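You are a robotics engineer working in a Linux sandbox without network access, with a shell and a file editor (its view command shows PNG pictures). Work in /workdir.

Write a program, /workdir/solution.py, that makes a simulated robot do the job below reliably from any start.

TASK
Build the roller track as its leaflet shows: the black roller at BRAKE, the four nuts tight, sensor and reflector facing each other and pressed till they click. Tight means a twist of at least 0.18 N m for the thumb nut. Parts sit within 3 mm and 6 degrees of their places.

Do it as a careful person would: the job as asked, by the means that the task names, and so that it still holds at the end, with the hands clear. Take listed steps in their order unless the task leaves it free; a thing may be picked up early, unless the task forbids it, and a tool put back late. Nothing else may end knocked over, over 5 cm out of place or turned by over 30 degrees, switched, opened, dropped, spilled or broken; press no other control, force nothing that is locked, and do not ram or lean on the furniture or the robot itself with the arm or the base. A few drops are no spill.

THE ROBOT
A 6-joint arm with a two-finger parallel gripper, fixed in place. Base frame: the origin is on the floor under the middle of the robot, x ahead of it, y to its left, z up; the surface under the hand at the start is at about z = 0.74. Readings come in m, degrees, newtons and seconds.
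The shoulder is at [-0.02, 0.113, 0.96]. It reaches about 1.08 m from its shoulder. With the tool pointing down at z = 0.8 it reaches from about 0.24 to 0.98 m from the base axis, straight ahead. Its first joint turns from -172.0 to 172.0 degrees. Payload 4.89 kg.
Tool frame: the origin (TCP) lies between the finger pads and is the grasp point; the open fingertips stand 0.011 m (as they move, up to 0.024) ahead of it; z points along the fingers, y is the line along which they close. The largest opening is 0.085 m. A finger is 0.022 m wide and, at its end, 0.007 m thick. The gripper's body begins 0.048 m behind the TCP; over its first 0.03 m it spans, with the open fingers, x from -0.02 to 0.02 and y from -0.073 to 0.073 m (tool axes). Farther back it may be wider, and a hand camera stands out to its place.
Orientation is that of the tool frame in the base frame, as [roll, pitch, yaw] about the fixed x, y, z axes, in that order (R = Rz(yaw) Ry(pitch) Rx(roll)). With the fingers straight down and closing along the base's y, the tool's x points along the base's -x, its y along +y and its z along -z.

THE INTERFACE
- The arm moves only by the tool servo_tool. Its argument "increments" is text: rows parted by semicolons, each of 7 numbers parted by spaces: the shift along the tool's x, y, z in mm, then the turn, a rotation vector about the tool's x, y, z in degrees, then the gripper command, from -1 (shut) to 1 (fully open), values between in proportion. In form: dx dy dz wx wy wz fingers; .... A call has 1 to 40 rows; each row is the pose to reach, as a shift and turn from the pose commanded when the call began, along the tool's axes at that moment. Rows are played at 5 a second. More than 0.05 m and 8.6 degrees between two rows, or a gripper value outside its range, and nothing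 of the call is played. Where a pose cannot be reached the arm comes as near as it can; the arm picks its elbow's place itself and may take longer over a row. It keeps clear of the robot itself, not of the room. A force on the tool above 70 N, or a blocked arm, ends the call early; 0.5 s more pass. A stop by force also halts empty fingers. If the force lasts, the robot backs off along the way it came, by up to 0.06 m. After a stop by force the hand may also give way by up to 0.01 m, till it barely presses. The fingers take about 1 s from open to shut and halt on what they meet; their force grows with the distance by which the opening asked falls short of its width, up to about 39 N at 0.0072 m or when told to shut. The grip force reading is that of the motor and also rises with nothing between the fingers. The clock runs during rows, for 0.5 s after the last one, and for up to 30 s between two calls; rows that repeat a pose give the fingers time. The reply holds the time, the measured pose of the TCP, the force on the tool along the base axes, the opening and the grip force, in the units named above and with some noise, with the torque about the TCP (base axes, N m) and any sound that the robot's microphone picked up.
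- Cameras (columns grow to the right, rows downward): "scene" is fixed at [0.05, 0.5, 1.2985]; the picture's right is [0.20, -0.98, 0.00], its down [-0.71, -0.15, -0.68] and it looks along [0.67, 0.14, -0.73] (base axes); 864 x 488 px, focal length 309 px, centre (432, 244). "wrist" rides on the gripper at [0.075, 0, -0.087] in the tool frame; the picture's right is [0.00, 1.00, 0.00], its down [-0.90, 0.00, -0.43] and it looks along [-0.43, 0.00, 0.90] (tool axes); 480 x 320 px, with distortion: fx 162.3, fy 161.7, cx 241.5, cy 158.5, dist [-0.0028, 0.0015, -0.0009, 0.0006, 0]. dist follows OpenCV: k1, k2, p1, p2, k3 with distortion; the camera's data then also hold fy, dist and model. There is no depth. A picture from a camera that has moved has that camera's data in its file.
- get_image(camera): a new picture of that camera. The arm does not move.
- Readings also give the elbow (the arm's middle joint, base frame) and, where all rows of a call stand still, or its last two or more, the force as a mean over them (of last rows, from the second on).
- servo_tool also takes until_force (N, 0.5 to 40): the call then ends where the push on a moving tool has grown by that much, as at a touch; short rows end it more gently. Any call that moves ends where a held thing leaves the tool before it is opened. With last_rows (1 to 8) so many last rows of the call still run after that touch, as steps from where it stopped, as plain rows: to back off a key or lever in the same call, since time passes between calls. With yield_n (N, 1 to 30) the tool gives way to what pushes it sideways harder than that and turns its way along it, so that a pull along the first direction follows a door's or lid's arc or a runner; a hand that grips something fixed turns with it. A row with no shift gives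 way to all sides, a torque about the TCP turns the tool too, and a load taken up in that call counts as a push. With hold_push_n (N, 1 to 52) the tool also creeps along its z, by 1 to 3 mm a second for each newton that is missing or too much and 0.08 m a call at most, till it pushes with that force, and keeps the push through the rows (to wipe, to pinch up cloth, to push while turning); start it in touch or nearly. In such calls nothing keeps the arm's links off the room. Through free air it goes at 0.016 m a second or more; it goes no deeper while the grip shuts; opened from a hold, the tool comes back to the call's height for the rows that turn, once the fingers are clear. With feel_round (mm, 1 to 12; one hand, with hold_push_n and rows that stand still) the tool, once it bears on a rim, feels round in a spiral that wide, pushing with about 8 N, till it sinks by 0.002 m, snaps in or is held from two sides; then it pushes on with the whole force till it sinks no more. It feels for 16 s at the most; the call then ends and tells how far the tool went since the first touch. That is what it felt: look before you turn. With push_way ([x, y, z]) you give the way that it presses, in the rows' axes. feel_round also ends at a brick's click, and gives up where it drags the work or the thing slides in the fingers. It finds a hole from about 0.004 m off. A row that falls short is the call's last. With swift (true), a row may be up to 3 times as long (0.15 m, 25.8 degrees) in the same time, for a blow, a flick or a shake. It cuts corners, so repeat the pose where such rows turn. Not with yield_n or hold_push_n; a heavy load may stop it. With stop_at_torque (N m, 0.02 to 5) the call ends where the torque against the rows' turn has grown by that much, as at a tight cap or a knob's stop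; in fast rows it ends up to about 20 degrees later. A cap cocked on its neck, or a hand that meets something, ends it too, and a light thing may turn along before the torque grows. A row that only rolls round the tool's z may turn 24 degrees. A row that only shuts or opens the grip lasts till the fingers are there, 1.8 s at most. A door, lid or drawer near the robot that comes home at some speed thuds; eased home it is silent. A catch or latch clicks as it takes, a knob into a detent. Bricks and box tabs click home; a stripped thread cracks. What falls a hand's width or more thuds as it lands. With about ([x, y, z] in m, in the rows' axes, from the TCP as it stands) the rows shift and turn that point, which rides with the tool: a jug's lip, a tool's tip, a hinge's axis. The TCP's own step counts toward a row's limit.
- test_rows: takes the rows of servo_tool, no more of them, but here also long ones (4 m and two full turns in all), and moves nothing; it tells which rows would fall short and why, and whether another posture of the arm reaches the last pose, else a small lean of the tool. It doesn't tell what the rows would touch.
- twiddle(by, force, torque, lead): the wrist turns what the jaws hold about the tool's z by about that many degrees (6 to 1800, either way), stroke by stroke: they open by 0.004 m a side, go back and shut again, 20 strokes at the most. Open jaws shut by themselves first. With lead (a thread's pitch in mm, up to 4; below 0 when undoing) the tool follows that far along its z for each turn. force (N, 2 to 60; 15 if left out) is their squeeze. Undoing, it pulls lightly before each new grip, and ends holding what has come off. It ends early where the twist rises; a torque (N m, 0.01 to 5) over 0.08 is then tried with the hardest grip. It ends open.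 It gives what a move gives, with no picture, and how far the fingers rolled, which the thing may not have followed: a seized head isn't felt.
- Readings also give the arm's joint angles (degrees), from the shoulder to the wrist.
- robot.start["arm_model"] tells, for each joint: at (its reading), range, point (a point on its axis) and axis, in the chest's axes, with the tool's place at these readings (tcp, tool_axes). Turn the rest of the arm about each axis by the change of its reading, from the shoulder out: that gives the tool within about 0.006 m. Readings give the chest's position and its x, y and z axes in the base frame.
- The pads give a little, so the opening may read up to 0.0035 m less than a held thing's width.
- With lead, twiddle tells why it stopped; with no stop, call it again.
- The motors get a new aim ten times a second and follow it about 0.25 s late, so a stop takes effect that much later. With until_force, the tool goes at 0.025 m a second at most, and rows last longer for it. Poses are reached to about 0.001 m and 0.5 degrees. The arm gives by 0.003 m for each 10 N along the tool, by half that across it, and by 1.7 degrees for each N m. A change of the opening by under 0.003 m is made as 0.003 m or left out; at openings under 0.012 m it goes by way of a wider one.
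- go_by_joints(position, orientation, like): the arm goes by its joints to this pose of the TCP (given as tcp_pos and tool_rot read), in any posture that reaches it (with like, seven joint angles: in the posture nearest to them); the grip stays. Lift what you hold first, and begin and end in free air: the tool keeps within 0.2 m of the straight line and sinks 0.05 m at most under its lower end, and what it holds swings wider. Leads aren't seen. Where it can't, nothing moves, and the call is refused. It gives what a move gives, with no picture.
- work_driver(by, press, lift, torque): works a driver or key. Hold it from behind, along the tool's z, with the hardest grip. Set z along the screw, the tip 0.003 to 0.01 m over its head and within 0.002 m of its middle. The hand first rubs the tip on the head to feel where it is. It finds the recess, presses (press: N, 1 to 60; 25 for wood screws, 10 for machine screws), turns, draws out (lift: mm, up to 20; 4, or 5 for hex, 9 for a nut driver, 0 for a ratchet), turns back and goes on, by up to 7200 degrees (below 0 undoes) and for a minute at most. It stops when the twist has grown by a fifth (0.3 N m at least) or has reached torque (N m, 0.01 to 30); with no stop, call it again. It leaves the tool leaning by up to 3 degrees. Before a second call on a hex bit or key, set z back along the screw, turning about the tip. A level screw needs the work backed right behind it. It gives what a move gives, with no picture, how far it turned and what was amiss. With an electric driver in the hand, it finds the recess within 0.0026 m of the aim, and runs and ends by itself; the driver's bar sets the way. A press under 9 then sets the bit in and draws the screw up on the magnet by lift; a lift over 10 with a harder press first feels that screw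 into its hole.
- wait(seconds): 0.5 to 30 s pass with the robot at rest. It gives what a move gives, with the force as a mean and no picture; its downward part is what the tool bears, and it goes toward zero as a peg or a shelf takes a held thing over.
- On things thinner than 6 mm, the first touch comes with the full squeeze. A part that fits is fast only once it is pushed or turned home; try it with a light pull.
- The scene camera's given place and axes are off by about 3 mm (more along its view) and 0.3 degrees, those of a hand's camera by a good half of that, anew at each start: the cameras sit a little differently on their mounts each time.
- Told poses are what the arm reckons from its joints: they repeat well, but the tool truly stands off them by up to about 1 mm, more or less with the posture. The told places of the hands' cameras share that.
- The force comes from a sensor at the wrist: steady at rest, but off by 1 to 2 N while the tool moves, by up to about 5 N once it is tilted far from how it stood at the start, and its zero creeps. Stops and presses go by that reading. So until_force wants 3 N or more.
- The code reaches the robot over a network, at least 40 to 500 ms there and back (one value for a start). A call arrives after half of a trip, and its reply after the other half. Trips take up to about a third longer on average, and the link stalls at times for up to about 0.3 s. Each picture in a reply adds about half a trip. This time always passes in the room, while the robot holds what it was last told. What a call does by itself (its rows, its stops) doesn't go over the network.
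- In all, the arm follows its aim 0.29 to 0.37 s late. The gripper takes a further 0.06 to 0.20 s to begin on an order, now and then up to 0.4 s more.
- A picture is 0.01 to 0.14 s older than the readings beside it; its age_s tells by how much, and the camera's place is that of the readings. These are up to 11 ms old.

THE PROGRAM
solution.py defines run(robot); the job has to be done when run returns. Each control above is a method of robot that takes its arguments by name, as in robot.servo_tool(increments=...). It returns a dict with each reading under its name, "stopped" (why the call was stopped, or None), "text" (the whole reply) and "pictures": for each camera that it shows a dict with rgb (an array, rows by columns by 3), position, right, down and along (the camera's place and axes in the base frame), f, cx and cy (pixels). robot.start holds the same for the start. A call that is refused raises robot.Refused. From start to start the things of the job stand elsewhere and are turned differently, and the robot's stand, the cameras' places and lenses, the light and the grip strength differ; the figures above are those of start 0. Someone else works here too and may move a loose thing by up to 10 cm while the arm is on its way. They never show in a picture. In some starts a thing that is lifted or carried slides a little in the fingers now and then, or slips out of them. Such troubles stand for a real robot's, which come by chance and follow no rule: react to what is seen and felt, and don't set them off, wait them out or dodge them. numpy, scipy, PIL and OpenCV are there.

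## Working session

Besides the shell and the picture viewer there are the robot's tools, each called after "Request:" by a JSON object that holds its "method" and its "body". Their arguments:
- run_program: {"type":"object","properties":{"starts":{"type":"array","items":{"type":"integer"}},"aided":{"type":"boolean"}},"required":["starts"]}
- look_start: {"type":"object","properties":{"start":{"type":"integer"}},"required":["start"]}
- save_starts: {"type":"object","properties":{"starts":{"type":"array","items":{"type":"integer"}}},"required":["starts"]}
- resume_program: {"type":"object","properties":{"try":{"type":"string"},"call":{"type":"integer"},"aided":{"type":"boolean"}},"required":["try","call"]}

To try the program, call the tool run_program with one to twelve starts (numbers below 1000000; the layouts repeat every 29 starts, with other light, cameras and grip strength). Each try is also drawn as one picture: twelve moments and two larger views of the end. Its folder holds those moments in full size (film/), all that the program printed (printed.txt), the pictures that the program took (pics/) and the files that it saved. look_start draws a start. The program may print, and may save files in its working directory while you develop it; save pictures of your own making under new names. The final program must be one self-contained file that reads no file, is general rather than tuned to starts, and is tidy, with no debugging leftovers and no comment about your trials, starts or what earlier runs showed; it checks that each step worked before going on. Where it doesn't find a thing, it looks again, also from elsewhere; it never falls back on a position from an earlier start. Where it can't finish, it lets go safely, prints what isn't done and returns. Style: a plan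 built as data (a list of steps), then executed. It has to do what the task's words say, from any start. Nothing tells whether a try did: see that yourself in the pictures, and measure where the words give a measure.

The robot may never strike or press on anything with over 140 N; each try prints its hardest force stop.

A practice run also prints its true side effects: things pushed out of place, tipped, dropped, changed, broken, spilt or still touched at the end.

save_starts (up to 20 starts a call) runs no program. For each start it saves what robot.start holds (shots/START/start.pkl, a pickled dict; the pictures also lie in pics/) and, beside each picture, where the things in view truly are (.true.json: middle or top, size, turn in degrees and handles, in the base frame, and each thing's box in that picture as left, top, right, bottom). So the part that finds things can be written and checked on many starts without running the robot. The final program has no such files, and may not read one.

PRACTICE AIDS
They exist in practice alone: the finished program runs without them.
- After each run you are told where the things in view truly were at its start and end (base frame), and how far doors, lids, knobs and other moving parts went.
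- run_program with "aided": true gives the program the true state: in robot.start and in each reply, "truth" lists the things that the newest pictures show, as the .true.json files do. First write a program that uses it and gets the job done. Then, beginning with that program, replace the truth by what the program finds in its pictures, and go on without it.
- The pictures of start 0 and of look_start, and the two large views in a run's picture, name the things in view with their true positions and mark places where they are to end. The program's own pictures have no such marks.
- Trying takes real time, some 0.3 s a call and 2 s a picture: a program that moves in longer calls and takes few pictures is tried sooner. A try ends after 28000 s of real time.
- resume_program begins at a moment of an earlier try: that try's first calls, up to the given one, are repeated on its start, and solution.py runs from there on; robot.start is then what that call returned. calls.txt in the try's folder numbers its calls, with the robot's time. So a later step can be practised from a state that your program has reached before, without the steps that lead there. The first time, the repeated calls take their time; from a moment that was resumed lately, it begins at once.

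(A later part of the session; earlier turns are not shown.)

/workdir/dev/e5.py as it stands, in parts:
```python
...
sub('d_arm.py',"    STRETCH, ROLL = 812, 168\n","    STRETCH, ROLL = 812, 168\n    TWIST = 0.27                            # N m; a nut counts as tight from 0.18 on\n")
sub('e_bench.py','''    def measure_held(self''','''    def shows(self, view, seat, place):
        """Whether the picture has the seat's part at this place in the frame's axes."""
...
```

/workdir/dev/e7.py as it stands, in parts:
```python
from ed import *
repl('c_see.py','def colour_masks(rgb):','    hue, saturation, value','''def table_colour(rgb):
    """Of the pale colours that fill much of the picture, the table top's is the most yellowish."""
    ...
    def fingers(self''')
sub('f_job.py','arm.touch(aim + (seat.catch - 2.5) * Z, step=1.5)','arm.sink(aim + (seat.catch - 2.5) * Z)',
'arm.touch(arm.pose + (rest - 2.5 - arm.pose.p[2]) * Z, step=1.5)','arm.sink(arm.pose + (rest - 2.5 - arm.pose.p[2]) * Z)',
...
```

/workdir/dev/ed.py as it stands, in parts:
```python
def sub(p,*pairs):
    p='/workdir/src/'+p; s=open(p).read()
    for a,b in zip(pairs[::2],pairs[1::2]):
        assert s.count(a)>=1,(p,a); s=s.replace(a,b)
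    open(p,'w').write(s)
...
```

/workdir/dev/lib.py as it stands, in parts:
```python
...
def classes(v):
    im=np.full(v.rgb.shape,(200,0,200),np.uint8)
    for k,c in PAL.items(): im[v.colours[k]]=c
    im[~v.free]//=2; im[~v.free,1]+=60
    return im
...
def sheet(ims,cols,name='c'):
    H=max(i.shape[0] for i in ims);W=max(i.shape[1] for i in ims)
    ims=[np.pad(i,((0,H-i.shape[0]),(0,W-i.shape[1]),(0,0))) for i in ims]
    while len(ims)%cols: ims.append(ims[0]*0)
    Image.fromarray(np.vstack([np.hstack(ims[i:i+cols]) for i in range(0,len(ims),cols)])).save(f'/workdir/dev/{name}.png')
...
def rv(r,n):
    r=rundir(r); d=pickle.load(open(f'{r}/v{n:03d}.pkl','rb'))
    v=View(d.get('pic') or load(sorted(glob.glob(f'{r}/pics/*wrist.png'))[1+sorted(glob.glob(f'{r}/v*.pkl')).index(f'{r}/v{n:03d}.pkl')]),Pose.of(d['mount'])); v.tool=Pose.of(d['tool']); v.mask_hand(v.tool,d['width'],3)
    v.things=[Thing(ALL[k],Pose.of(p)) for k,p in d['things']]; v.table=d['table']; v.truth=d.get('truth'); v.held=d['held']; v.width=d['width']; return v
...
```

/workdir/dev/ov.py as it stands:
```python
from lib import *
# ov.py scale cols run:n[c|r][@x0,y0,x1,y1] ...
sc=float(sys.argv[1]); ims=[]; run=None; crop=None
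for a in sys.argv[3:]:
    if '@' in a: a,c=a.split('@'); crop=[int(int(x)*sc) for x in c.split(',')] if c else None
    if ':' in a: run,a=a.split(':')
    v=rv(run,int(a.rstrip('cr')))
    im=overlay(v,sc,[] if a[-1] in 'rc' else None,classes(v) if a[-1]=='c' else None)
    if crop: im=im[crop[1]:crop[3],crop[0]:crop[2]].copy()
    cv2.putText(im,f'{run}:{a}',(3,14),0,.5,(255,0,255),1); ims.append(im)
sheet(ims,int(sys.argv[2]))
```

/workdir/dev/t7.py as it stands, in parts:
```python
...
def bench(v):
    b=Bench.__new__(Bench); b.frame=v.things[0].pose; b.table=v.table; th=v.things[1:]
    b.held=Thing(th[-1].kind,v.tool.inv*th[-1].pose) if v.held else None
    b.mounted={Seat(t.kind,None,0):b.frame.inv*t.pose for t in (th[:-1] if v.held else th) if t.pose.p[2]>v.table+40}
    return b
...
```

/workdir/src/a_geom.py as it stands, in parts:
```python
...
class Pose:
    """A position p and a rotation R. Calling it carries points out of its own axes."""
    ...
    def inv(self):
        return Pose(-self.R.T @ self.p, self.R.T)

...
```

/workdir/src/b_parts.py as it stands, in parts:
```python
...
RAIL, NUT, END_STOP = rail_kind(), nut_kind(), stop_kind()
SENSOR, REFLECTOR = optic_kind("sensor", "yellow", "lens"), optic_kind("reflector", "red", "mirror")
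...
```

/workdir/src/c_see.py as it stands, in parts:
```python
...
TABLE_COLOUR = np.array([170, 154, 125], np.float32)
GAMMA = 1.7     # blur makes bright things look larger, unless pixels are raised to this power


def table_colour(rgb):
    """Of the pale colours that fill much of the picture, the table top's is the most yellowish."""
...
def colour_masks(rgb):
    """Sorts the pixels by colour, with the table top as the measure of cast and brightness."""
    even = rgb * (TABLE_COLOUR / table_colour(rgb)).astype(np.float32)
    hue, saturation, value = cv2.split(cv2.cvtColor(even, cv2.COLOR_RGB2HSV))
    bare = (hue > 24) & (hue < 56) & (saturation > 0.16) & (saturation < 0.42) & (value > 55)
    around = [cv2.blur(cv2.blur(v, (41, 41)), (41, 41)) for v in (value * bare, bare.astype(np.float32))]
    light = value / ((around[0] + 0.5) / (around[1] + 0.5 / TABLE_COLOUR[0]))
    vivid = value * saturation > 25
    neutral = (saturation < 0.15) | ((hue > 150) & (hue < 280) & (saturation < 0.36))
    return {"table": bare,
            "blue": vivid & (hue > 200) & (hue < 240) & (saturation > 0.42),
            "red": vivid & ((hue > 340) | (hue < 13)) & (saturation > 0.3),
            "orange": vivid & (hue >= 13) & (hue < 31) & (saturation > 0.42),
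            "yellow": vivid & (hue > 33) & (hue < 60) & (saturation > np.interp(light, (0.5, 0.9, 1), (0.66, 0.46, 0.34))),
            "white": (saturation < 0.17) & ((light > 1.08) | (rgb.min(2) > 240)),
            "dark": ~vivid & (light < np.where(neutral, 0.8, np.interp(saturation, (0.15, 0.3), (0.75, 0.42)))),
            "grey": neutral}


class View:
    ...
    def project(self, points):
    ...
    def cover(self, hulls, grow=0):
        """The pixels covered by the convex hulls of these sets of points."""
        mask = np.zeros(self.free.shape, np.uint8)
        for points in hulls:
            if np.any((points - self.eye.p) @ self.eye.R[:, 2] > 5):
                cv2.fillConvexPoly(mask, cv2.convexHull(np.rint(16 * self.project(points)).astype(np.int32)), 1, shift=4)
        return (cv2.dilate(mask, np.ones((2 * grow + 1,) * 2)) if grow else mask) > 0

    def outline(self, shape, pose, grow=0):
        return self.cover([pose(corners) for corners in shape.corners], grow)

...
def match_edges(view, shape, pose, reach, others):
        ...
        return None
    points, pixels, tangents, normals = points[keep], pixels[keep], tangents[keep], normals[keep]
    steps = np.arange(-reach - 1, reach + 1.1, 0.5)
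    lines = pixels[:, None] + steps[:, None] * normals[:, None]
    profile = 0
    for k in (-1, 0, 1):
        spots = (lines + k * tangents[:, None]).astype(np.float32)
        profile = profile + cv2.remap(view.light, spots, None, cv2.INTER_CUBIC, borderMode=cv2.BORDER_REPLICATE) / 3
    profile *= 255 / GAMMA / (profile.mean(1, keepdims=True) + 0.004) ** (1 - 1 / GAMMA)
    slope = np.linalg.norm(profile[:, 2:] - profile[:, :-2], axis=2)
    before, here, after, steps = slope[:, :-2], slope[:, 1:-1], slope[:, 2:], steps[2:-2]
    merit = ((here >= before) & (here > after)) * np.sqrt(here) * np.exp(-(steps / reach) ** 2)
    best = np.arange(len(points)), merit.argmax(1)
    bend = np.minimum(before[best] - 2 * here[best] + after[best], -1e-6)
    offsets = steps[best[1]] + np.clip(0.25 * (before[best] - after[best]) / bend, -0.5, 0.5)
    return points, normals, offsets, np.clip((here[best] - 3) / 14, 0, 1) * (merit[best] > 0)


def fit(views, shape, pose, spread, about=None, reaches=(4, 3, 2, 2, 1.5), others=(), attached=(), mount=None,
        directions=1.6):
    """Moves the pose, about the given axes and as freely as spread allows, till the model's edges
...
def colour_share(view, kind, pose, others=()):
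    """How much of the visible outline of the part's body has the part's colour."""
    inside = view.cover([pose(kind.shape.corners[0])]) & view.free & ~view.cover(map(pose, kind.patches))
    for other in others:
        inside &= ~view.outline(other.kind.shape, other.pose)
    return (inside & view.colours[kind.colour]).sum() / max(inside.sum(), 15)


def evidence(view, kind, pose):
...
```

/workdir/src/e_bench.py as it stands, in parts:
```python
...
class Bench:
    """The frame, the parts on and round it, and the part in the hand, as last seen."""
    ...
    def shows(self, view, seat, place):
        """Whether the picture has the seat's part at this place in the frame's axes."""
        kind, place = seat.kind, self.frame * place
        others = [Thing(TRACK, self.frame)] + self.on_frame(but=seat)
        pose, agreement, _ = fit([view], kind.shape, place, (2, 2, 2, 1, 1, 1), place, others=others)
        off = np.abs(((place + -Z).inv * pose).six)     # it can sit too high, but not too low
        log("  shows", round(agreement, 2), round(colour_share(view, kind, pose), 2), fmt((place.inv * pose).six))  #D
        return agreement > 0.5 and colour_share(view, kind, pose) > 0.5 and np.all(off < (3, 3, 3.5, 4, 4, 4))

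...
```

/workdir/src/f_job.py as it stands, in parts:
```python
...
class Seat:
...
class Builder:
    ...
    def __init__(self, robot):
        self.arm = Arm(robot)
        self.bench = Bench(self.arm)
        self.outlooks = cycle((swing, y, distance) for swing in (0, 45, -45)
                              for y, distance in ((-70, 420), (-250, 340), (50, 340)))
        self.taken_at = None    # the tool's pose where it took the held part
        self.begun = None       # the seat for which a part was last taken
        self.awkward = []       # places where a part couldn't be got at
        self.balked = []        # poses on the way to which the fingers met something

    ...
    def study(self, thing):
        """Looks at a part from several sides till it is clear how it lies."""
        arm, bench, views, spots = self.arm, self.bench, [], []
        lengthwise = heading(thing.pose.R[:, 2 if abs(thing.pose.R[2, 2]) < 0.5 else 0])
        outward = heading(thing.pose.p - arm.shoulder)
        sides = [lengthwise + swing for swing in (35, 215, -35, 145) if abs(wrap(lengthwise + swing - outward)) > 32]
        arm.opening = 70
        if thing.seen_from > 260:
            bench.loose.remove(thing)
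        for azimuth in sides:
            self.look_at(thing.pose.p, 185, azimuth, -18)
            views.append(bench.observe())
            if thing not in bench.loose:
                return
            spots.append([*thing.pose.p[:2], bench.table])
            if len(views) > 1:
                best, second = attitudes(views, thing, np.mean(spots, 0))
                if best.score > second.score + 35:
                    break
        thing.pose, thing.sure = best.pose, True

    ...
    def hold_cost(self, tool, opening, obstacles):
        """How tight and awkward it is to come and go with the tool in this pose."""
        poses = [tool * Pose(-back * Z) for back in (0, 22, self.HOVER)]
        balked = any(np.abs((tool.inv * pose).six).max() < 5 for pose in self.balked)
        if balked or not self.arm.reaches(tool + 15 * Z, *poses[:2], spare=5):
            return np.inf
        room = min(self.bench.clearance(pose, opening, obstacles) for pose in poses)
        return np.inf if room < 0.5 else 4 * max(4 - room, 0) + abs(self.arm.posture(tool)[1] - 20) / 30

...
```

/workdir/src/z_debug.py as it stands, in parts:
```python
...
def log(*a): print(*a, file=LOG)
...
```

```bash
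cd /workdir/dev; sed -n '/== start thumb nut 2/,/== tighten thumb nut 2/p' ../runs/036_start95/log.txt | grep -v "^ *err" | cut -c1-190 | head -60; cat > t56.py <<'EOF'
from lib import *
for n in (277,279,281,283):
    try: v=rv('036_start95',n)
    except Exception as e: continue
    print(n,[(np.round(v.tool.inv(1000*np.array(t['centre'])),1).tolist(),t['tilt']) for t in v.truth if 'nut' in t['name']], v.tool.inv(v.things[-1].pose.p))
EOF
python3 t56.py; rm -f c.png; python3 ov.py 3 3 036_start95:277r@160,130,320,290 279r 281r 277 279 281
```

```text
== start thumb nut 2
 mount thumb nut
 study
   #266 t664 servo  9 p [-153.58 -215.46 82.82] F [ 0.4  0.4 -0.3] w 70.1 
   #267 picture
  observe 0.1s 6 new: gone:
   #268 t671 servo  32 p [-102.50 -192.54 83.12] F [0.6 0.5 0.1] w 70.1 
   #269 picture
  observe 0.1s 6 new: gone:
  attitudes [(194, [0, 0, 1]), (125, [-1, 0, 0])]
 route 1.0s thumb nut [-128. -238.    7.] [(0, 21, 0.0), (0, 27, 0.0)]
 take
   #270 t679 servo  26 p [-128.33 -204.35 97.12] F [0.2 0.3 0. ] w 36.0 
   #271 picture
  observe 0.1s 6 new: gone:
   #272 t680 servo  4 p [-128.34 -205.20 71.42] F [ 0.9  0.3 -0.5] w 36.0 
   #273 t683 servo {'until_force': 6} 10 p [-128.04 -204.07 39.02] F [0.4 0.2 0. ] w 36.0 
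   #274 t685 servo {'until_force': 6} 8 p [-128.12 -204.42 26.12] F [0.9 0.4 0. ] w 36.0 
   #275 t686 servo  1 p [-128.19 -204.35 26.12] F [0.8 0.5 0.3] w 25.2 
   #276 t689 servo  8 p [-128.48 -204.63 77.42] F [ 0.8  0.9 -0.6] w 25.2 
   #277 picture
  held 0.85 0.94 [-0.35 -0.30 0.12 0.00 0.00 -0.00]
 insert thumb nut
   #278 t692 servo  13 p [-123.81 59.79 131.42] F [ 0.9  0.4 -0.2] w 25.2 
   #279 picture
  held 0.3 0.75 [3.21 -0.03 -0.08 -0.00 0.00 -0.00]
  frame 0.81 [651.44 556.09 -43.83]
   #280 t694 servo  2 p [-121.95 62.73 130.82] F [ 0.4  0.3 -0.4] w 25.2 
   #281 picture
  held 0.33 0.5 [10.50 -0.11 0.02 -0.00 -0.00 -0.00]
  frame 0.85 [651.50 555.97 -43.83]
   #282 t695 servo  2 p [-116.52 68.81 130.92] F [ 0.2 -0.2 -0.6] w 25.2 
   #283 picture
  held 0.17 0.96 [-3.48 -0.09 0.08 0.00 0.00 0.00]
!! TROUBLE the thumb nut sits badly in the fingers
 recover
   #284 t696 servo  1 p [-116.66 68.81 131.02] F [ 0.5 -0.1 -0.7] w 25.2 
   #285 t698 servo  8 p [-116.94 68.96 180.72] F [ 0.6  0.4 -0.9] w 25.2 
   #286 t702 servo  13 p [-127.91 -204.81 63.02] F [0.3 0.3 0.2] w 25.2 
   #287 t708 servo {'until_force': 4} 26 p [-128.82 -204.58 27.02] F [0.8 0.1 0.1] w 25.2 
   #288 t708 servo  1 p [-128.89 -204.65 27.12] F [0.4 0.4 0.1] w 35.2 
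   #289 t711 servo  9 p [-129.11 -204.99 97.02] F [ 0.5  0.6 -0.9] w 35.2 
   #290 t714 servo  9 p [-119.98 -270.25 211.02] F [-0.1  0.8 -0.5] w 85.2 
   #291 picture
  observe 0.5s 5 new: gone:
   #292 t717 servo  10 p [-0.66 -65.60 255.22] F [ 0.4  0.1 -0.6] w 85.2 
   #293 picture
  frame 0.95 [651.37 555.80 -43.81]
 mount thumb nut
 check thumb nut
   #294 t719 servo  9 p [-124.08 45.46 192.22] F [ 1.2  0.5 -0.4] w 85.2 
   #295 picture
  frame 0.87 [651.16 555.81 -43.87]
  shows 0.28 0.0 [0.42 -0.44 -0.19 -0.07 0.02 -0.00]
   #296 t723 servo  15 p [-111.38 52.45 192.22] F [ 0.5  0.2 -0.3] w 85.2 
   #297 picture
  frame 0.75 [651.01 556.02 -43.81]
  shows 0.28 0.03 [-0.03 -0.34 0.24 0.02 -0.02 0.00]
 study
   #298 t729 servo  22 p [396.57 -115.53 83.22] F [1.1 0.7 0.2] w 70.1 
277 [([-0.8, -0.2, 19.1], 0), ([-263.9, -525.3, 71.5], 0), ([-134.4, 56.0, -6.3], 0), ([-333.5, -431.9, 71.1], 0)] [-0.35 -0.3  19.55]
279 [([-0.7, -0.3, -18.1], 0), ([-72.8, -630.4, 125.2], 0), ([102.7, -61.2, 48.2], 0), ([-134.6, -531.6, 125.7], 0)] [ 3.21 -0.03 19.35]
281 [([-0.6, -0.5, -18.6], 0), ([-70.3, -630.2, 124.4], 0), ([106.0, -61.1, 49.2], 0), ([-132.2, -531.5, 123.9], 0)] [10.5  -0.11 19.45]
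283 [([-1.0, 0.1, -18.8], 0), ([-61.1, -628.7, 123.7], 0), ([114.4, -59.4, 47.5], 0), ([-123.0, -530.0, 124.2], 0)] [-3.48 -0.09 19.51]
```

View /workdir/dev/c.png

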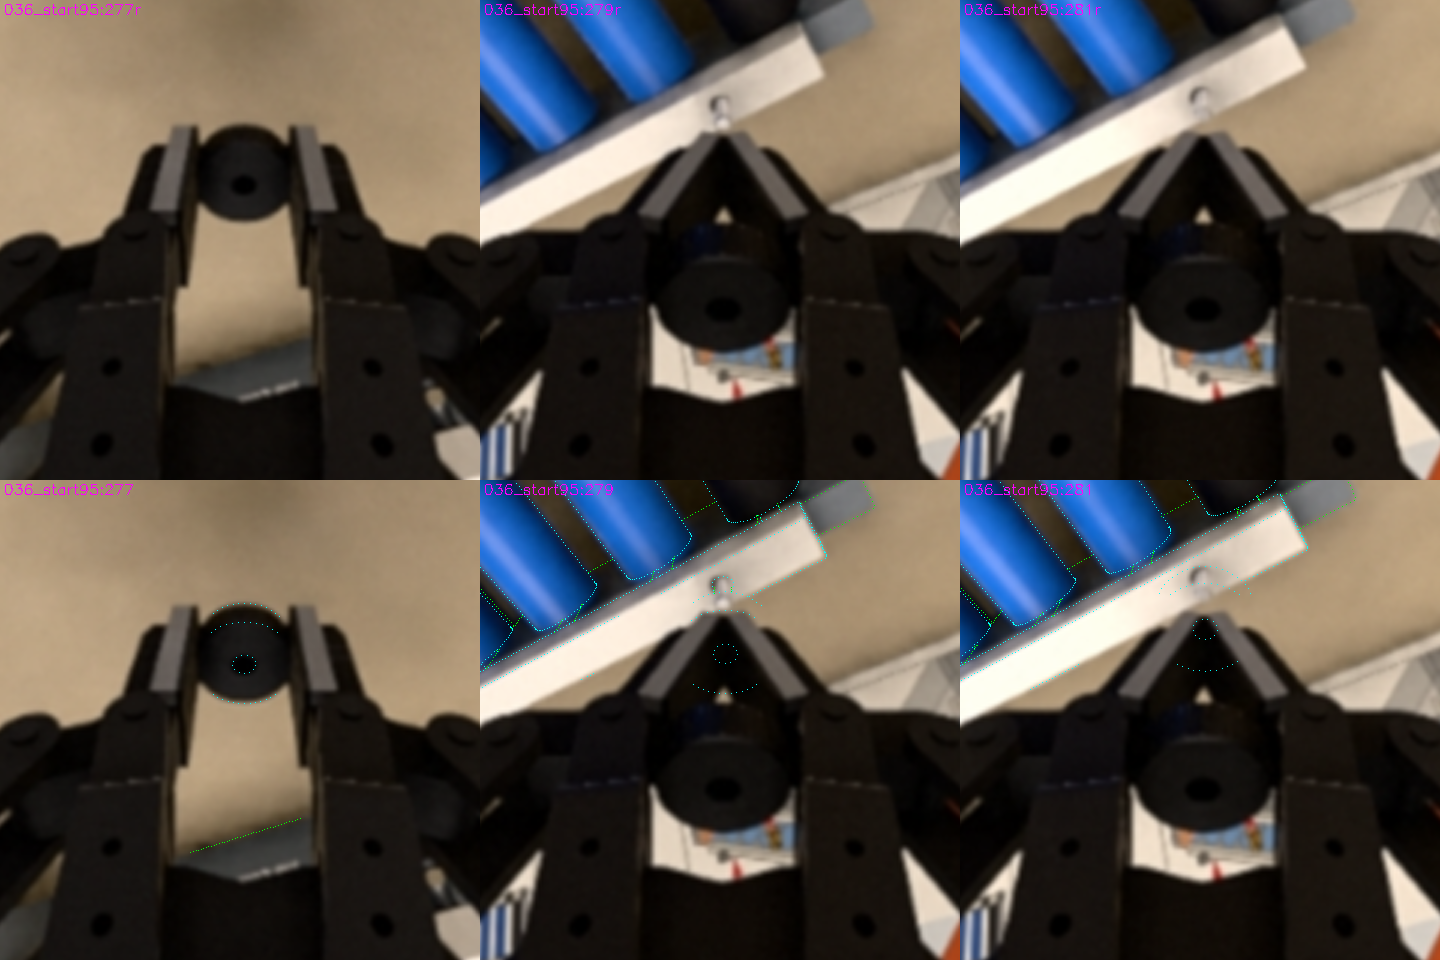

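```bash
cd /workdir/dev; cat > t57.py <<'EOF'
import glob,collections,numpy as np,re
H=collections.defaultdict(list);S=collections.defaultdict(list)
for f in sorted(glob.glob('/workdir/runs/0[23]*/log.txt')):
    r=f.split('/')[3]
    if int(r[:3])<22: continue
    for l in open(f):
        if l.startswith('=='): k=re.sub(r' \d$| at BRAKE','',l[3:].strip())
        if 'picture' in l: n=l.split()[0]
        if l.startswith('  held'): H[k].append((float(l.split()[1]),float(l.split()[2]),r[1:3]+'_'+r[9:]+n))
        if l.startswith('  shows'): S[k].append((float(l.split()[1]),float(l.split()[2]),r[1:3]+'_'+r[9:]+n,np.array(l.split('[')[1].strip(']\n').split(),float)))
for k,A in H.items(): print('held',k,len(A),[(a,b,c) for a,b,c in sorted(A)[:9]])
for k,A in S.items():
    ok=[a for a in A if a[0]>.5 and a[1]>.5]; E=np.array([a[3] for a in ok]); print('shows',k,len(A),len(ok),'z',np.percentile(E[:,2],(0,5,50,95,100)).round(1),'bad',[a[:3] for a in A if not(a[0]>.5 and a[1]>.5)][:8])
EOF
python3 t57.py
```

```text
held lay in the black roller 107 [(0.78, 0.94, '23_2#30'), (0.79, 0.9, '25_50#30'), (0.79, 0.94, '29_95#40'), (0.79, 0.97, '36_1090#30'), (0.8, 0.94, '22_25#36'), (0.81, 0.98, '36_1092#30'), (0.83, 0.93, '23_1#38'), (0.83, 0.96, '26_66#38'), (0.83, 0.97, '25_49#36')]
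held lay in the blue roller 616 [(0.4, 0.58, '26_8#117'), (0.49, 0.36, '25_37#118'), (0.51, 0.36, '25_37#142'), (0.51, 0.88, '25_46#151'), (0.52, 0.45, '36_95#58'), (0.55, 0.79, '25_46#147'), (0.58, 0.39, '25_37#140'), (0.58, 0.79, '26_66#132'), (0.59, 0.82, '25_46#149')]
held put on guide rail 176 [(0.37, 0.43, '36_1095#173'), (0.67, 0.87, '36_1092#191'), (0.7, 0.92, '36_1092#156'), (0.88, 0.93, '36_1053#180'), (0.94, 0.93, '25_43#155'), (0.95, 0.9, '36_1053#178'), (0.96, 0.93, '25_44#174'), (0.97, 0.91, '36_31#179'), (0.98, 0.89, '36_1092#154')]
held start thumb nut 359 [(0.17, 0.96, '36_95#283'), (0.3, 0.75, '36_95#279'), (0.32, 0.92, '24_7#201'), (0.33, 0.5, '36_95#281'), (0.36, 0.93, '24_9#235'), (0.37, 0.92, '25_44#268'), (0.45, 0.93, '24_11#200'), (0.45, 0.93, '24_9#273'), (0.45, 0.96, '25_49#237')]
held put on the end stop 87 [(0.93, 0.91, '24_4#342'), (0.94, 0.94, '36_1048#344'), (0.95, 0.93, '36_62#353'), (0.96, 0.94, '22_27#366'), (0.96, 0.94, '24_6#362'), (0.98, 0.94, '23_2#337'), (0.98, 0.94, '23_26#337'), (0.98, 0.94, '24_11#360'), (0.98, 0.94, '36_61#358')]
held put on the reflector 201 [(0.43, 0.43, '22_27#524'), (0.44, 0.77, '22_27#496'), (0.45, 0.71, '22_26#379'), (0.45, 0.78, '22_27#388'), (0.46, 0.61, '22_26#351'), (0.47, 0.42, '22_27#470'), (0.48, 0.44, '22_27#416'), (0.48, 0.49, '22_24#394'), (0.48, 0.55, '22_26#405')]
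held put on the sensor 187 [(0.28, 0.12, '36_31#556'), (0.5, 0.15, '25_43#422'), (0.55, 0.98, '36_1067#440'), (0.57, 0.65, '24_11#444'), (0.58, 0.23, '29_79#432'), (0.61, 0.94, '36_1067#438'), (0.65, 0.87, '22_23#551'), (0.66, 0.94, '36_1095#503'), (0.67, 0.6, '24_11#442')]
held drop 26 [(0.83, 0.96, '28_56#51'), (0.85, 0.96, '28_54#30'), (0.86, 0.94, '28_57#120'), (0.87, 0.94, '28_57#97'), (0.87, 0.95, '28_56#97'), (0.89, 0.95, '28_55#74'), (0.9, 0.95, '28_54#122'), (0.91, 0.94, '28_54#145'), (0.91, 0.96, '28_55#51')]
shows lay in the black roller 49 49 z [-0.7 -0.6  0.4  0.9  1.9] bad []
shows lay in the blue roller 300 290 z [-2.4 -1.6 -0.6  0.7  3.8] bad [(0.29, 0.0, '23_3#129'), (0.37, 0.0, '23_3#131'), (0.24, 0.0, '24_5#88'), (0.34, 0.0, '24_5#90'), (0.25, 0.0, '25_37#130'), (0.53, 0.0, '25_37#132'), (0.29, 0.0, '25_37#154'), (0.51, 0.0, '25_37#156')]
shows put on guide rail 97 97 z [-0.4  0.   0.8  3.8  9.2] bad []
shows start thumb nut 176 172 z [-2.  -1.3 -0.7  0.3  0.6] bad [(0.42, 0.12, '24_9#215'), (0.33, 0.33, '24_9#217'), (0.28, 0.0, '36_95#295'), (0.28, 0.03, '36_95#297')]
shows tighten thumb nut 172 172 z [-1.6 -1.  -0.4  0.6  0.9] bad []
shows put on the end stop 45 43 z [-1.2 -1.   0.2  0.8  1. ] bad [(0.6, 0.0, '29_95#376'), (0.24, 0.0, '29_95#378')]
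shows put on the reflector 42 40 z [-2.4 -1.6 -0.5  0.8  1.3] bad [(0.62, 0.16, '22_23#491'), (0.29, 0.16, '22_23#493')]
shows click the reflector home 40 40 z [-2.2 -1.5 -0.3  0.3  0.4] bad []
shows put on the sensor 43 39 z [-1.4 -0.5  0.8  1.7  1.9] bad [(0.61, 0.12, '23_2#452'), (0.19, 0.24, '23_2#454'), (0.59, 0.0, '24_11#473'), (0.48, 0.06, '24_11#475')]
shows click the sensor home 39 39 z [-1.8 -0.4  0.9  1.3  1.5] bad []
```

```bash
cd /workdir/dev; cat > t58.py <<'EOF'
from lib import *
ims=[]
for r,n,m in (('036_start31',421,419),('036_start31',556,556),('025_start43',422,422),('029_start79',432,432),('024_start11',444,444),('036_start1095',503,503)):
    v=rv(r,n); t=[t for t in rv(r,m).things if t.kind is SENSOR][-1]
    ins=v.cover([t.pose(t.kind.shape.corners[0])])&v.free; o=ins&~v.colours['yellow']
    pose,a,_=fit([v],t.kind.shape,t.pose,(2,2,1,1,1,1))
    print(r,n,'table',table_colour(v.rgb),'n',ins.sum(),'not yellow',o.sum(),np.percentile(v.rgb[o],(10,50,90),axis=0).round().tolist(),'agree',round(a,2))
    c=np.rint(v.project(t.pose.p)).astype(int); w=np.s_[max(c[1]-40,0):c[1]+40,max(c[0]-40,0):c[0]+40]
    ims.append(cv2.resize(np.vstack([v.rgb[w].astype(np.uint8),classes(v)[w]]),None,fx=3,fy=3,interpolation=cv2.INTER_NEAREST))
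sheet(ims,6)
EOF
rm -f c.png; python3 t58.py
```

```text
036_start31 421 table [254.24 237.8  198.23] n 701 not yellow 528 [[253.0, 237.0, 182.0], [255.0, 243.0, 193.0], [255.0, 246.0, 197.0]] agree 0.52
036_start31 556 table [253.72 228.82 190.47] n 1343 not yellow 1163 [[253.0, 232.0, 183.0], [255.0, 237.0, 191.0], [255.0, 239.0, 196.0]] agree 0.54
025_start43 422 table [253.83 219.72 172.27] n 1216 not yellow 1000 [[254.0, 231.0, 164.0], [255.0, 237.0, 169.0], [255.0, 239.0, 177.0]] agree 0.91
029_start79 432 table [235.55 202.71 164.9 ] n 1249 not yellow 930 [[254.0, 217.0, 161.0], [255.0, 221.0, 169.0], [255.0, 224.0, 176.0]] agree 0.89
024_start11 444 table [171.8  160.94 137.05] n 712 not yellow 223 [[94.0, 86.0, 68.0], [104.0, 100.0, 90.0], [130.0, 118.0, 105.0]] agree 0.59
036_start1095 503 table [226.68 198.08 150.6 ] n 1075 not yellow 144 [[15.0, 9.0, 0.0], [29.0, 17.0, 4.0], [194.0, 169.0, 155.0]] agree 0.75
```

View /workdir/dev/c.png

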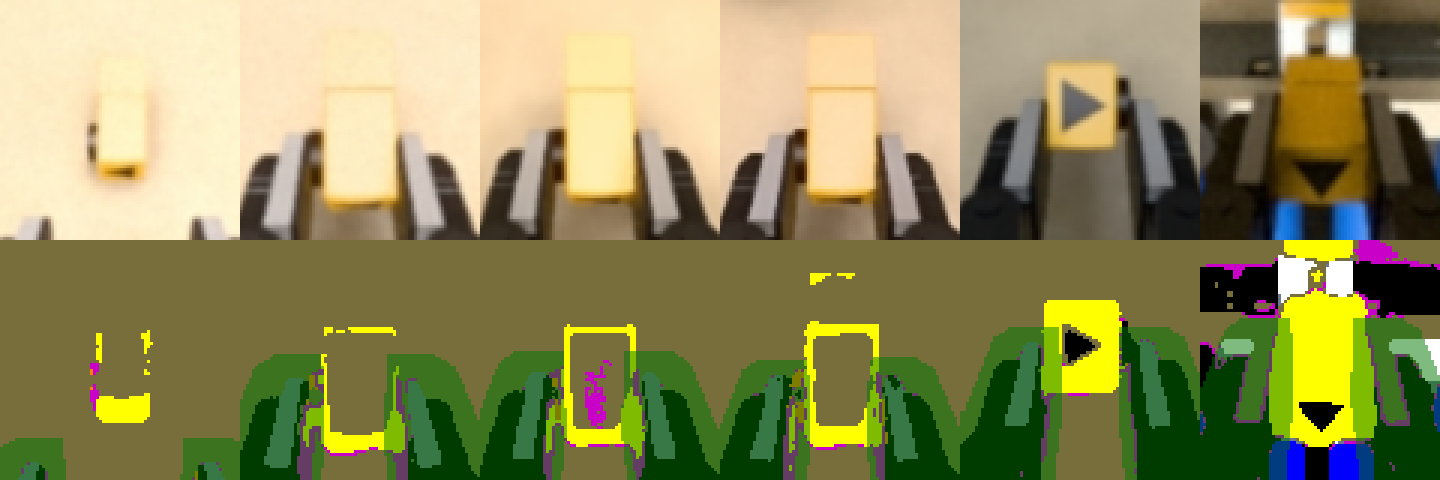

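```bash
cd /workdir/dev; python3 t21.py 036_start1092 036_start1053 036_start31 036_start1090 036_start1095 | grep -v "^   " | cut -c1-250; cat > e8.py <<'EOF'
from ed import *
sub('c_see.py','''            "grey": neutral}''','''            "grey": neutral,
            "glare": rgb[..., 0] > 248}''',
'''    for other in others:
        inside &= ~view.outline(other.kind.shape, other.pose)
''','''    for other in others:
        inside &= ~view.outline(other.kind.shape, other.pose)
    if kind.colour in ("yellow", "orange", "red"):      # glare gives these the table's colour
        inside &= view.colours[kind.colour] | ~view.colours["glare"]
''',
'''    profile *= 255 / GAMMA''','''    burnt = profile.min(2) > 0.96
    profile *= 255 / GAMMA''',
'''    return points, normals, offsets, np.clip(''','''    sides = [burnt[best[0], np.clip(best[1] + 2 + k, 0, burnt.shape[1] - 1)].astype(float) for k in (-4, 4)]
    offsets += BLOOM * (sides[1] - sides[0])
    return points, normals, offsets, np.clip(''',
'''GAMMA = 1.7     # blur makes bright things look larger, unless pixels are raised to this power
''','''GAMMA = 1.7     # blur makes bright things look larger, unless pixels are raised to this power
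BLOOM = 0.4     # by how many pixels a burnt-out white still spreads
''')
sub('e_bench.py','np.all(off < (3, 3, 3.5, 4, 4, 4))','np.all(off < (3, 3, 1 + seat.entry / 4.5, 4, 4, 4))')
sub('f_job.py','''        balked = any(np.abs((tool.inv * pose).six).max() < 5 for pose in self.balked)
        if balked or not''','''        balks = sum(np.abs((tool.inv * pose).six).max() < 5 for pose in self.balked)
        if balks > 1 or not''',
'return np.inf if room < 0.5 else 4 * max(4 - room, 0) +','return np.inf if room < 0.5 else 60 * balks + 4 * max(4 - room, 0) +',
'''            if thing not in bench.loose:
                return False
''','''            if thing not in bench.loose:
                self.balked.append(aim)
                return False
''','# poses on the way to which the fingers met something','# the tool\'s poses at grasps that came to nothing')
EOF
python3 e8.py; echo; python3 t21.py 036_start1092 036_start1053 036_start31 036_start1090 036_start1095 | grep -v "^   " | cut -c1-250
```

```text
black roller n10 agree med 0.94 (old 0.94) low [(0.79, '361090#30'), (0.81, '361092#30'), (0.9, '3631#30')] err med [-0.1   0.05 -0.44] sd [0.64 0.71 0.43]
blue roller  n61 agree med 0.90 (old 0.90) low [(0.74, '361090#48'), (0.79, '361090#122'), (0.8, '361092#120')] err med [-0.16  0.16  0.13] sd [0.63 0.68 0.71]
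guide rail   n23 agree med 1.00 (old 1.00) low [(0.67, '361092#191'), (0.7, '361092#156'), (0.88, '361053#180')] err med [-0.44 -0.05 -1.7 ] sd [0.85 0.59 0.59]
thumb nut    n40 agree med 0.76 (old 0.77) low [(0.56, '361090#288'), (0.57, '361092#332'), (0.6, '361090#290')] err med [-0.6  -0.09 -0.11] sd [0.65 0.47 0.49]
end stop     n10 agree med 1.00 (old 1.00) low [(1.0, '361090#358'), (1.0, '361095#355'), (1.0, '361095#357')] err med [-0.6   0.34  0.03] sd [0.67 0.52 0.3 ]
reflector T  n14 agree med 0.82 (old 0.82) low [(0.58, '361095#402'), (0.62, '361095#404'), (0.65, '361095#381')] err med [0. 0. 0.] sd [0. 0. 0.]
reflector    n10 agree med 0.90 (old 0.90) low [(0.77, '3631#389'), (0.82, '361090#424'), (0.83, '361053#408')] err med [-0.  0.  0.] sd [0. 0. 0.]
sensor T     n12 agree med 0.91 (old 0.92) low [(0.28, '3631#556'), (0.83, '361095#484'), (0.83, '361095#463')] err med [-0.74 -1.79  0.25] sd [0.47 2.14 0.94]
sensor       n11 agree med 0.86 (old 0.86) low [(0.66, '361095#503'), (0.7, '361090#488'), (0.74, '361053#472')] err med [1.57 0.27 0.2 ] sd [1.72 0.61 1.21]

black roller n10 agree med 0.94 (old 0.94) low [(0.79, '361090#30'), (0.81, '361092#30'), (0.88, '361092#28')] err med [-0.1   0.05 -0.44] sd [0.67 0.71 0.49]
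blue roller  n61 agree med 0.91 (old 0.90) low [(0.74, '361090#48'), (0.78, '361092#120'), (0.79, '361090#122')] err med [-0.15  0.16  0.04] sd [0.63 0.69 0.68]
guide rail   n23 agree med 1.00 (old 1.00) low [(0.88, '361053#180'), (0.97, '3631#179'), (0.98, '3631#157')] err med [-0.31 -0.05 -0.95] sd [0.62 0.63 0.54]
thumb nut    n40 agree med 0.76 (old 0.77) low [(0.56, '361090#288'), (0.57, '361092#332'), (0.6, '361090#290')] err med [-0.6  -0.09 -0.11] sd [0.65 0.46 0.49]
end stop     n10 agree med 1.00 (old 1.00) low [(1.0, '3631#343'), (1.0, '361090#358'), (1.0, '361095#355')] err med [-0.6   0.34  0.03] sd [0.66 0.51 0.32]
reflector T  n14 agree med 0.82 (old 0.82) low [(0.58, '361095#402'), (0.62, '361095#404'), (0.65, '361095#381')] err med [0. 0. 0.] sd [0. 0. 0.]
reflector    n10 agree med 0.90 (old 0.90) low [(0.82, '361090#424'), (0.84, '361095#423'), (0.86, '361053#408')] err med [-0. -0.  0.] sd [0. 0. 0.]
sensor T     n12 agree med 0.91 (old 0.92) low [(0.54, '3631#556'), (0.83, '361095#484'), (0.83, '361095#463')] err med [-0.74 -1.79  0.19] sd [0.48 2.14 0.94]
sensor       n11 agree med 0.86 (old 0.86) low [(0.66, '361095#503'), (0.7, '361090#488'), (0.73, '361053#472')] err med [1.57 0.27 0.2 ] sd [1.72 0.61 1.21]
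```

```bash
cd /workdir/dev; python3 t21.py 029 | grep -v "^   " | cut -c1-250; cat > t59.py <<'EOF'
from lib import *
import types
def log(*a): print(*a)
fmt=lambda v:np.round(v,2)
for n in (168,170,172):
    v=rv('036_start1092',n); F=v.things[0].pose; seat=Seat(RAIL,Pose((-8,60,68)),28)
    b=types.SimpleNamespace(frame=F,on_frame=lambda but:[t for t in v.things[1:8]]); print(n,Bench.shows(b,v,seat,seat.pose))
EOF
python3 t59.py; cd ..; grep -B3 "left the tool" runs/0{22,23,24,25,26,29,36}*/log.txt | grep "servo.*left the tool" | sed 's/runs.//; s/.log.txt//; s/F \[.*w//; s/: the held.*//' | cut -c1-120; for f in runs/0{22,23,24,25,26,29,36}*/log.txt; do awk '/^==/{k=$0} /TROUBLE.*left the tool/{print k}' $f; done | sed 's/ [0-9]$//' | sort | uniq -c
```

```text
black roller n13 agree med 0.97 (old 0.97) low [(0.79, '2995#40'), (0.89, '2995#38'), (0.9, '2995#44')] err med [ 1.49 -0.1  -0.63] sd [1.49 0.37 0.84]
blue roller  n66 agree med 0.89 (old 0.89) low [(0.61, '2995#79'), (0.63, '2995#89'), (0.69, '2995#77')] err med [0.54 0.06 0.12] sd [0.56 0.46 0.94]
guide rail   n20 agree med 1.00 (old 1.00) low [(0.99, '2995#202'), (1.0, '2979#170'), (1.0, '2979#188')] err med [-0.25 -0.67 -0.1 ] sd [0.4  0.66 0.57]
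thumb nut    n40 agree med 0.67 (old 0.68) low [(0.51, '2959#272'), (0.52, '2975#199'), (0.52, '2959#240')] err med [ 0.28 -0.05  0.51] sd [0.65 0.4  0.6 ]
end stop     n11 agree med 1.00 (old 1.00) low [(0.99, '2959#346'), (0.99, '2979#370'), (0.99, '2959#344')] err med [-0.19  0.05  0.39] sd [0.67 0.58 0.41]
reflector T  n14 agree med 0.90 (old 0.90) low [(0.63, '2985#384'), (0.65, '2959#393'), (0.66, '2959#370')] err med [0. 0. 0.] sd [0. 0. 0.]
reflector    n10 agree med 0.91 (old 0.91) low [(0.79, '2975#400'), (0.85, '2959#410'), (0.86, '2985#405')] err med [0. 0. 0.] sd [0.18 0.13 0.28]
sensor T     n12 agree med 0.96 (old 0.96) low [(0.8, '2979#432'), (0.86, '2985#467'), (0.87, '2975#444')] err med [-0.49  0.03  0.98] sd [1.13 2.27 1.3 ]
sensor       n8 agree med 0.89 (old 0.90) low [(0.73, '2975#463'), (0.82, '2979#453'), (0.82, '2985#484')] err med [1.96 0.14 0.76] sd [0.54 0.67 0.76]
thumb nut T  n2 agree med 0.80 (old 0.80) low [(0.76, '2979#283'), (0.85, '2979#285')] err med [-0.31 -0.51  0.05] sd [0.31 0.02 0.15]
022_start23:   #155 t333 servo  8 p [13.08 -136.02 59.65]  the measured one
022_start23:   #482 t1675 servo  20 p [-16.84 -150.23 164.05]  the measured one
022_start27:   #160 t333 servo  8 p [78.34 -152.44 62.81]  the measured one
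023_start2:   #443 t1541 servo  16 p [43.10 88.31 163.59]  the measured one
023_start27:   #35 t79 servo  8 p [-325.04 -56.95 83.63]  the measured one
023_start27:   #449 t1569 servo  30 p [-6.98 -191.63 62.33]  the measured one
023_start3:   #120 t238 servo  16 p [334.97 10.48 163.51]  the measured one
023_start3:   #373 t1361 servo  8 p [-288.45 72.46 95.21]  the measured one
023_start3:   #441 t1507 servo  21 p [-198.04 153.53 163.61]  the measured one
024_start11:   #337 t1291 servo  8 p [228.32 -212.67 89.12]  the measured one
024_start11:   #464 t1577 servo  9 p [60.53 -87.81 153.02]  the measured one
024_start5:   #45 t84 servo  8 p [264.80 104.21 64.44]  the measured one
024_start5:   #79 t146 servo  15 p [-255.70 -60.58 163.04]  the measured one
024_start9:   #206 t409 servo  8 p [-108.05 -106.69 164.84]  the measured one
025_start42:   #63 t148 servo  8 p [334.34 29.58 85.54]  the measured one
025_start42:   #77 t184 servo  8 p [332.50 27.89 67.14]  the measured one
025_start49:   #430 t1582 servo  26 p [250.33 -147.94 152.57]  the measured one
026_start66:   #99 t196 servo  8 p [327.49 114.48 68.02]  the measured one
029_start79:   #27 t66 servo  8 p [-302.39 89.40 84.07]  the measured one
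029_start95:   #367 t1283 servo  21 p [361.87 -212.53 164.33]  the measured one
036_start1092:   #236 t497 servo  8 p [-142.45 -217.60 63.82]  the measured one
      2 == lay in the black roller at BRAKE
      6 == lay in the blue roller
      2 == put on guide rail
      2 == put on the end stop
      2 == put on the reflector
      5 == put on the sensor
      2 == start thumb nutTraceback (most recent call last):
  File "/workdir/dev/t59.py", line 7, in <module>
    b=types.SimpleNamespace(frame=F,on_frame=lambda but:[t for t in v.things[1:8]]); print(n,Bench.shows(b,v,seat,seat.pose))
                                                                                             ~~~~~~~~~~~^^^^^^^^^^^^^^^^^^^^
  File "<string>", line 920, in shows
NameError: name 'log' is not defined
```

```bash
cd /workdir/dev; sed -i 's/^def log(\*a): print(\*a)/import lib; lib.log=print; lib.fmt=lambda v:np.round(v,2)/' t59.py; python3 t59.py; cat h_dropdata.py; grep -h "VIEWS" ../runs/028_*/log.txt | cut -c1-200;  grep -B22 "VIEWS" ../runs/028_start57/log.txt | grep "picture\|observe\|VIEWS" | cut -c1-200
```

```text
  shows 0.97 0.98 [0.36 0.32 3.22 0.   0.44 0.01]
168 True
  shows 0.93 0.63 [-0.98 -0.11  1.76 -1.31 -0.15 -0.13]
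170 True
  shows 0.97 0.8 [-1.47 -0.16  2.63 -1.1  -0.48 -0.19]
172 True
# drop rollers on the way, and look at them
import random
def drop_data(self, seat, k):
    arm, bench = self.arm, self.bench
    for thing in sorted([t for t in bench.loose if t.kind in ROLLERS and getattr(t, "orig", 0)], key=lambda t: random.random()):
        chain = self.route(thing, seat)
        if chain and self.take(thing, *chain[0]): break
    else: return
    goal = chain[1][0] * chain[1][1].tool
    up = [p + max(bench.table + 118 + 45.7 - p.p[2], 0) * Z for p in (arm.pose, goal)]
    a = arm.path(arm.pose, up[0], 35); poses = (a + arm.path(up[0], up[1], 35))
    n = len(a) + k; poses = poses[:n + 3]
    rows = [[*(arm.pose.inv * p).six, (0 if i < n - 2 else 44) / 42.5 - 1] for i, p in enumerate(poses)]
    arm.note(arm.robot.servo_tool(increments="; ".join(" ".join(f"{v:.3f}" for v in r) for r in rows)))
    arm.opening = 44; arm.play([arm.pose] * 4); bench.held = None
    known = list(bench.loose); self.recover()
    T = [x for x in DBG["truth"] if "roller" in x["name"]]
    seen = DBG.setdefault("seen", [])
    T = [x for x in T if all(np.linalg.norm(1000 * np.array(x["centre"]) - p) > 6 for p in seen + [t.pose.p for t in known if getattr(t, "orig", 0)])]
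    log("DROP", k, DBG["calls"], [(np.round(bench.front.inv(1000 * np.array(x["centre"]))), x["tilt"]) for x in T], "found", [np.round(bench.front.inv(t.pose.p)) for t in bench.loose if t not in known and t.kind in ROLLERS])
    for x in T[:1]:
        c = 1000 * np.array(x["centre"]); seen.append(c)
        if c[2] < 700: continue
        ns = []
        for swing in (0, 55, -55):
            self.look_at(c, 230, bench.toward_robot() + swing, 0); ns.append(bench.picture().n)
        log("VIEWS", json.dumps(dict(ns=ns, c=c.tolist(), name=x["name"])))
def mark(self):
    for t in self.bench.loose: t.orig = 1
import json
_plan0 = plan
def plan():
    P = _plan0(); random.seed(int(time.time()))
    return P[:3] + [("mark", mark)] + [("drop", drop_data, P[7][2], k) for k in random.choices([0, 1, 1, 2, 2, 3, 4], k=7)]
VIEWS {"ns": [41, 43, 45], "c": [404.0, 619.0, 755.0], "name": "blue roller"}
VIEWS {"ns": [64, 66, 68], "c": [841.0, 335.0, 771.0], "name": "blue roller"}
VIEWS {"ns": [87, 89, 91], "c": [337.0, 707.0, 761.0], "name": "black brake roller"}
VIEWS {"ns": [110, 112, 114], "c": [861.0, 312.0, 761.0], "name": "blue roller"}
VIEWS {"ns": [133, 135, 137], "c": [432.0, 671.0, 758.0], "name": "blue roller"}
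VIEWS {"ns": [156, 158, 160], "c": [321.0, 829.0, 761.0], "name": "blue roller"}
VIEWS {"ns": [39, 41, 43], "c": [483.0, 809.0, 761.0], "name": "blue roller"}
VIEWS {"ns": [62, 64, 66], "c": [428.0, 829.0, 761.0], "name": "black brake roller"}
VIEWS {"ns": [39, 41, 43], "c": [826.0, 475.0, 771.0], "name": "blue roller"}
VIEWS {"ns": [62, 64, 66], "c": [289.0, 965.0, 761.0], "name": "blue roller"}
VIEWS {"ns": [85, 87, 89], "c": [306.0, 846.0, 761.0], "name": "black brake roller"}
VIEWS {"ns": [108, 110, 112], "c": [378.0, 705.0, 755.0], "name": "blue roller"}
VIEWS {"ns": [131, 133, 135], "c": [296.0, 906.0, 761.0], "name": "blue roller"}
VIEWS {"ns": [154, 156, 158], "c": [848.0, 455.0, 761.0], "name": "blue roller"}
VIEWS {"ns": [39, 41, 43], "c": [487.0, 799.0, 761.0], "name": "black brake roller"}
VIEWS {"ns": [62, 64, 66], "c": [960.0, 289.0, 771.0], "name": "blue roller"}
VIEWS {"ns": [85, 87, 89], "c": [436.0, 831.0, 761.0], "name": "blue roller"}
VIEWS {"ns": [108, 110, 112], "c": [895.0, 377.0, 775.0], "name": "blue roller"}
VIEWS {"ns": [39, 41, 43], "c": [724.0, 426.0, 761.0], "name": "blue roller"}
VIEWS {"ns": [62, 64, 66], "c": [384.0, 807.0, 761.0], "name": "blue roller"}
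VIEWS {"ns": [85, 87, 89], "c": [812.0, 346.0, 761.0], "name": "blue roller"}
   #35 picture
  observe 1.1s 16 new: black roller[-317   22   21]0.75(0.89, 0.82, 0.8) gone:
   #37 picture
   #39 picture
   #41 picture
   #43 picture
VIEWS {"ns": [39, 41, 43], "c": [487.0, 799.0, 761.0], "name": "black brake roller"}
   #58 picture
  observe 0.7s 15 new: gone:
   #60 picture
   #62 picture
   #64 picture
   #66 picture
VIEWS {"ns": [62, 64, 66], "c": [960.0, 289.0, 771.0], "name": "blue roller"}
   #81 picture
  observe 0.7s 14 new: gone:
   #83 picture
   #85 picture
   #87 picture
   #89 picture
VIEWS {"ns": [85, 87, 89], "c": [436.0, 831.0, 761.0], "name": "blue roller"}
   #104 picture
  observe 0.7s 14 new: gone:
   #106 picture
   #108 picture
   #110 picture
   #112 picture
VIEWS {"ns": [108, 110, 112], "c": [895.0, 377.0, 775.0], "name": "blue roller"}
```

```bash
cd /workdir/dev; rm -f c.png; python3 ov.py 1.5 4 028_start54:64r@110,50,370,230 66r 68r 60 028_start56:39r 41r 43r 35 028_start57:62r 64r 66r 58 108r 110r 112r 104 028_start54:133r 135r 137r 129
```

```text
(no output)
```

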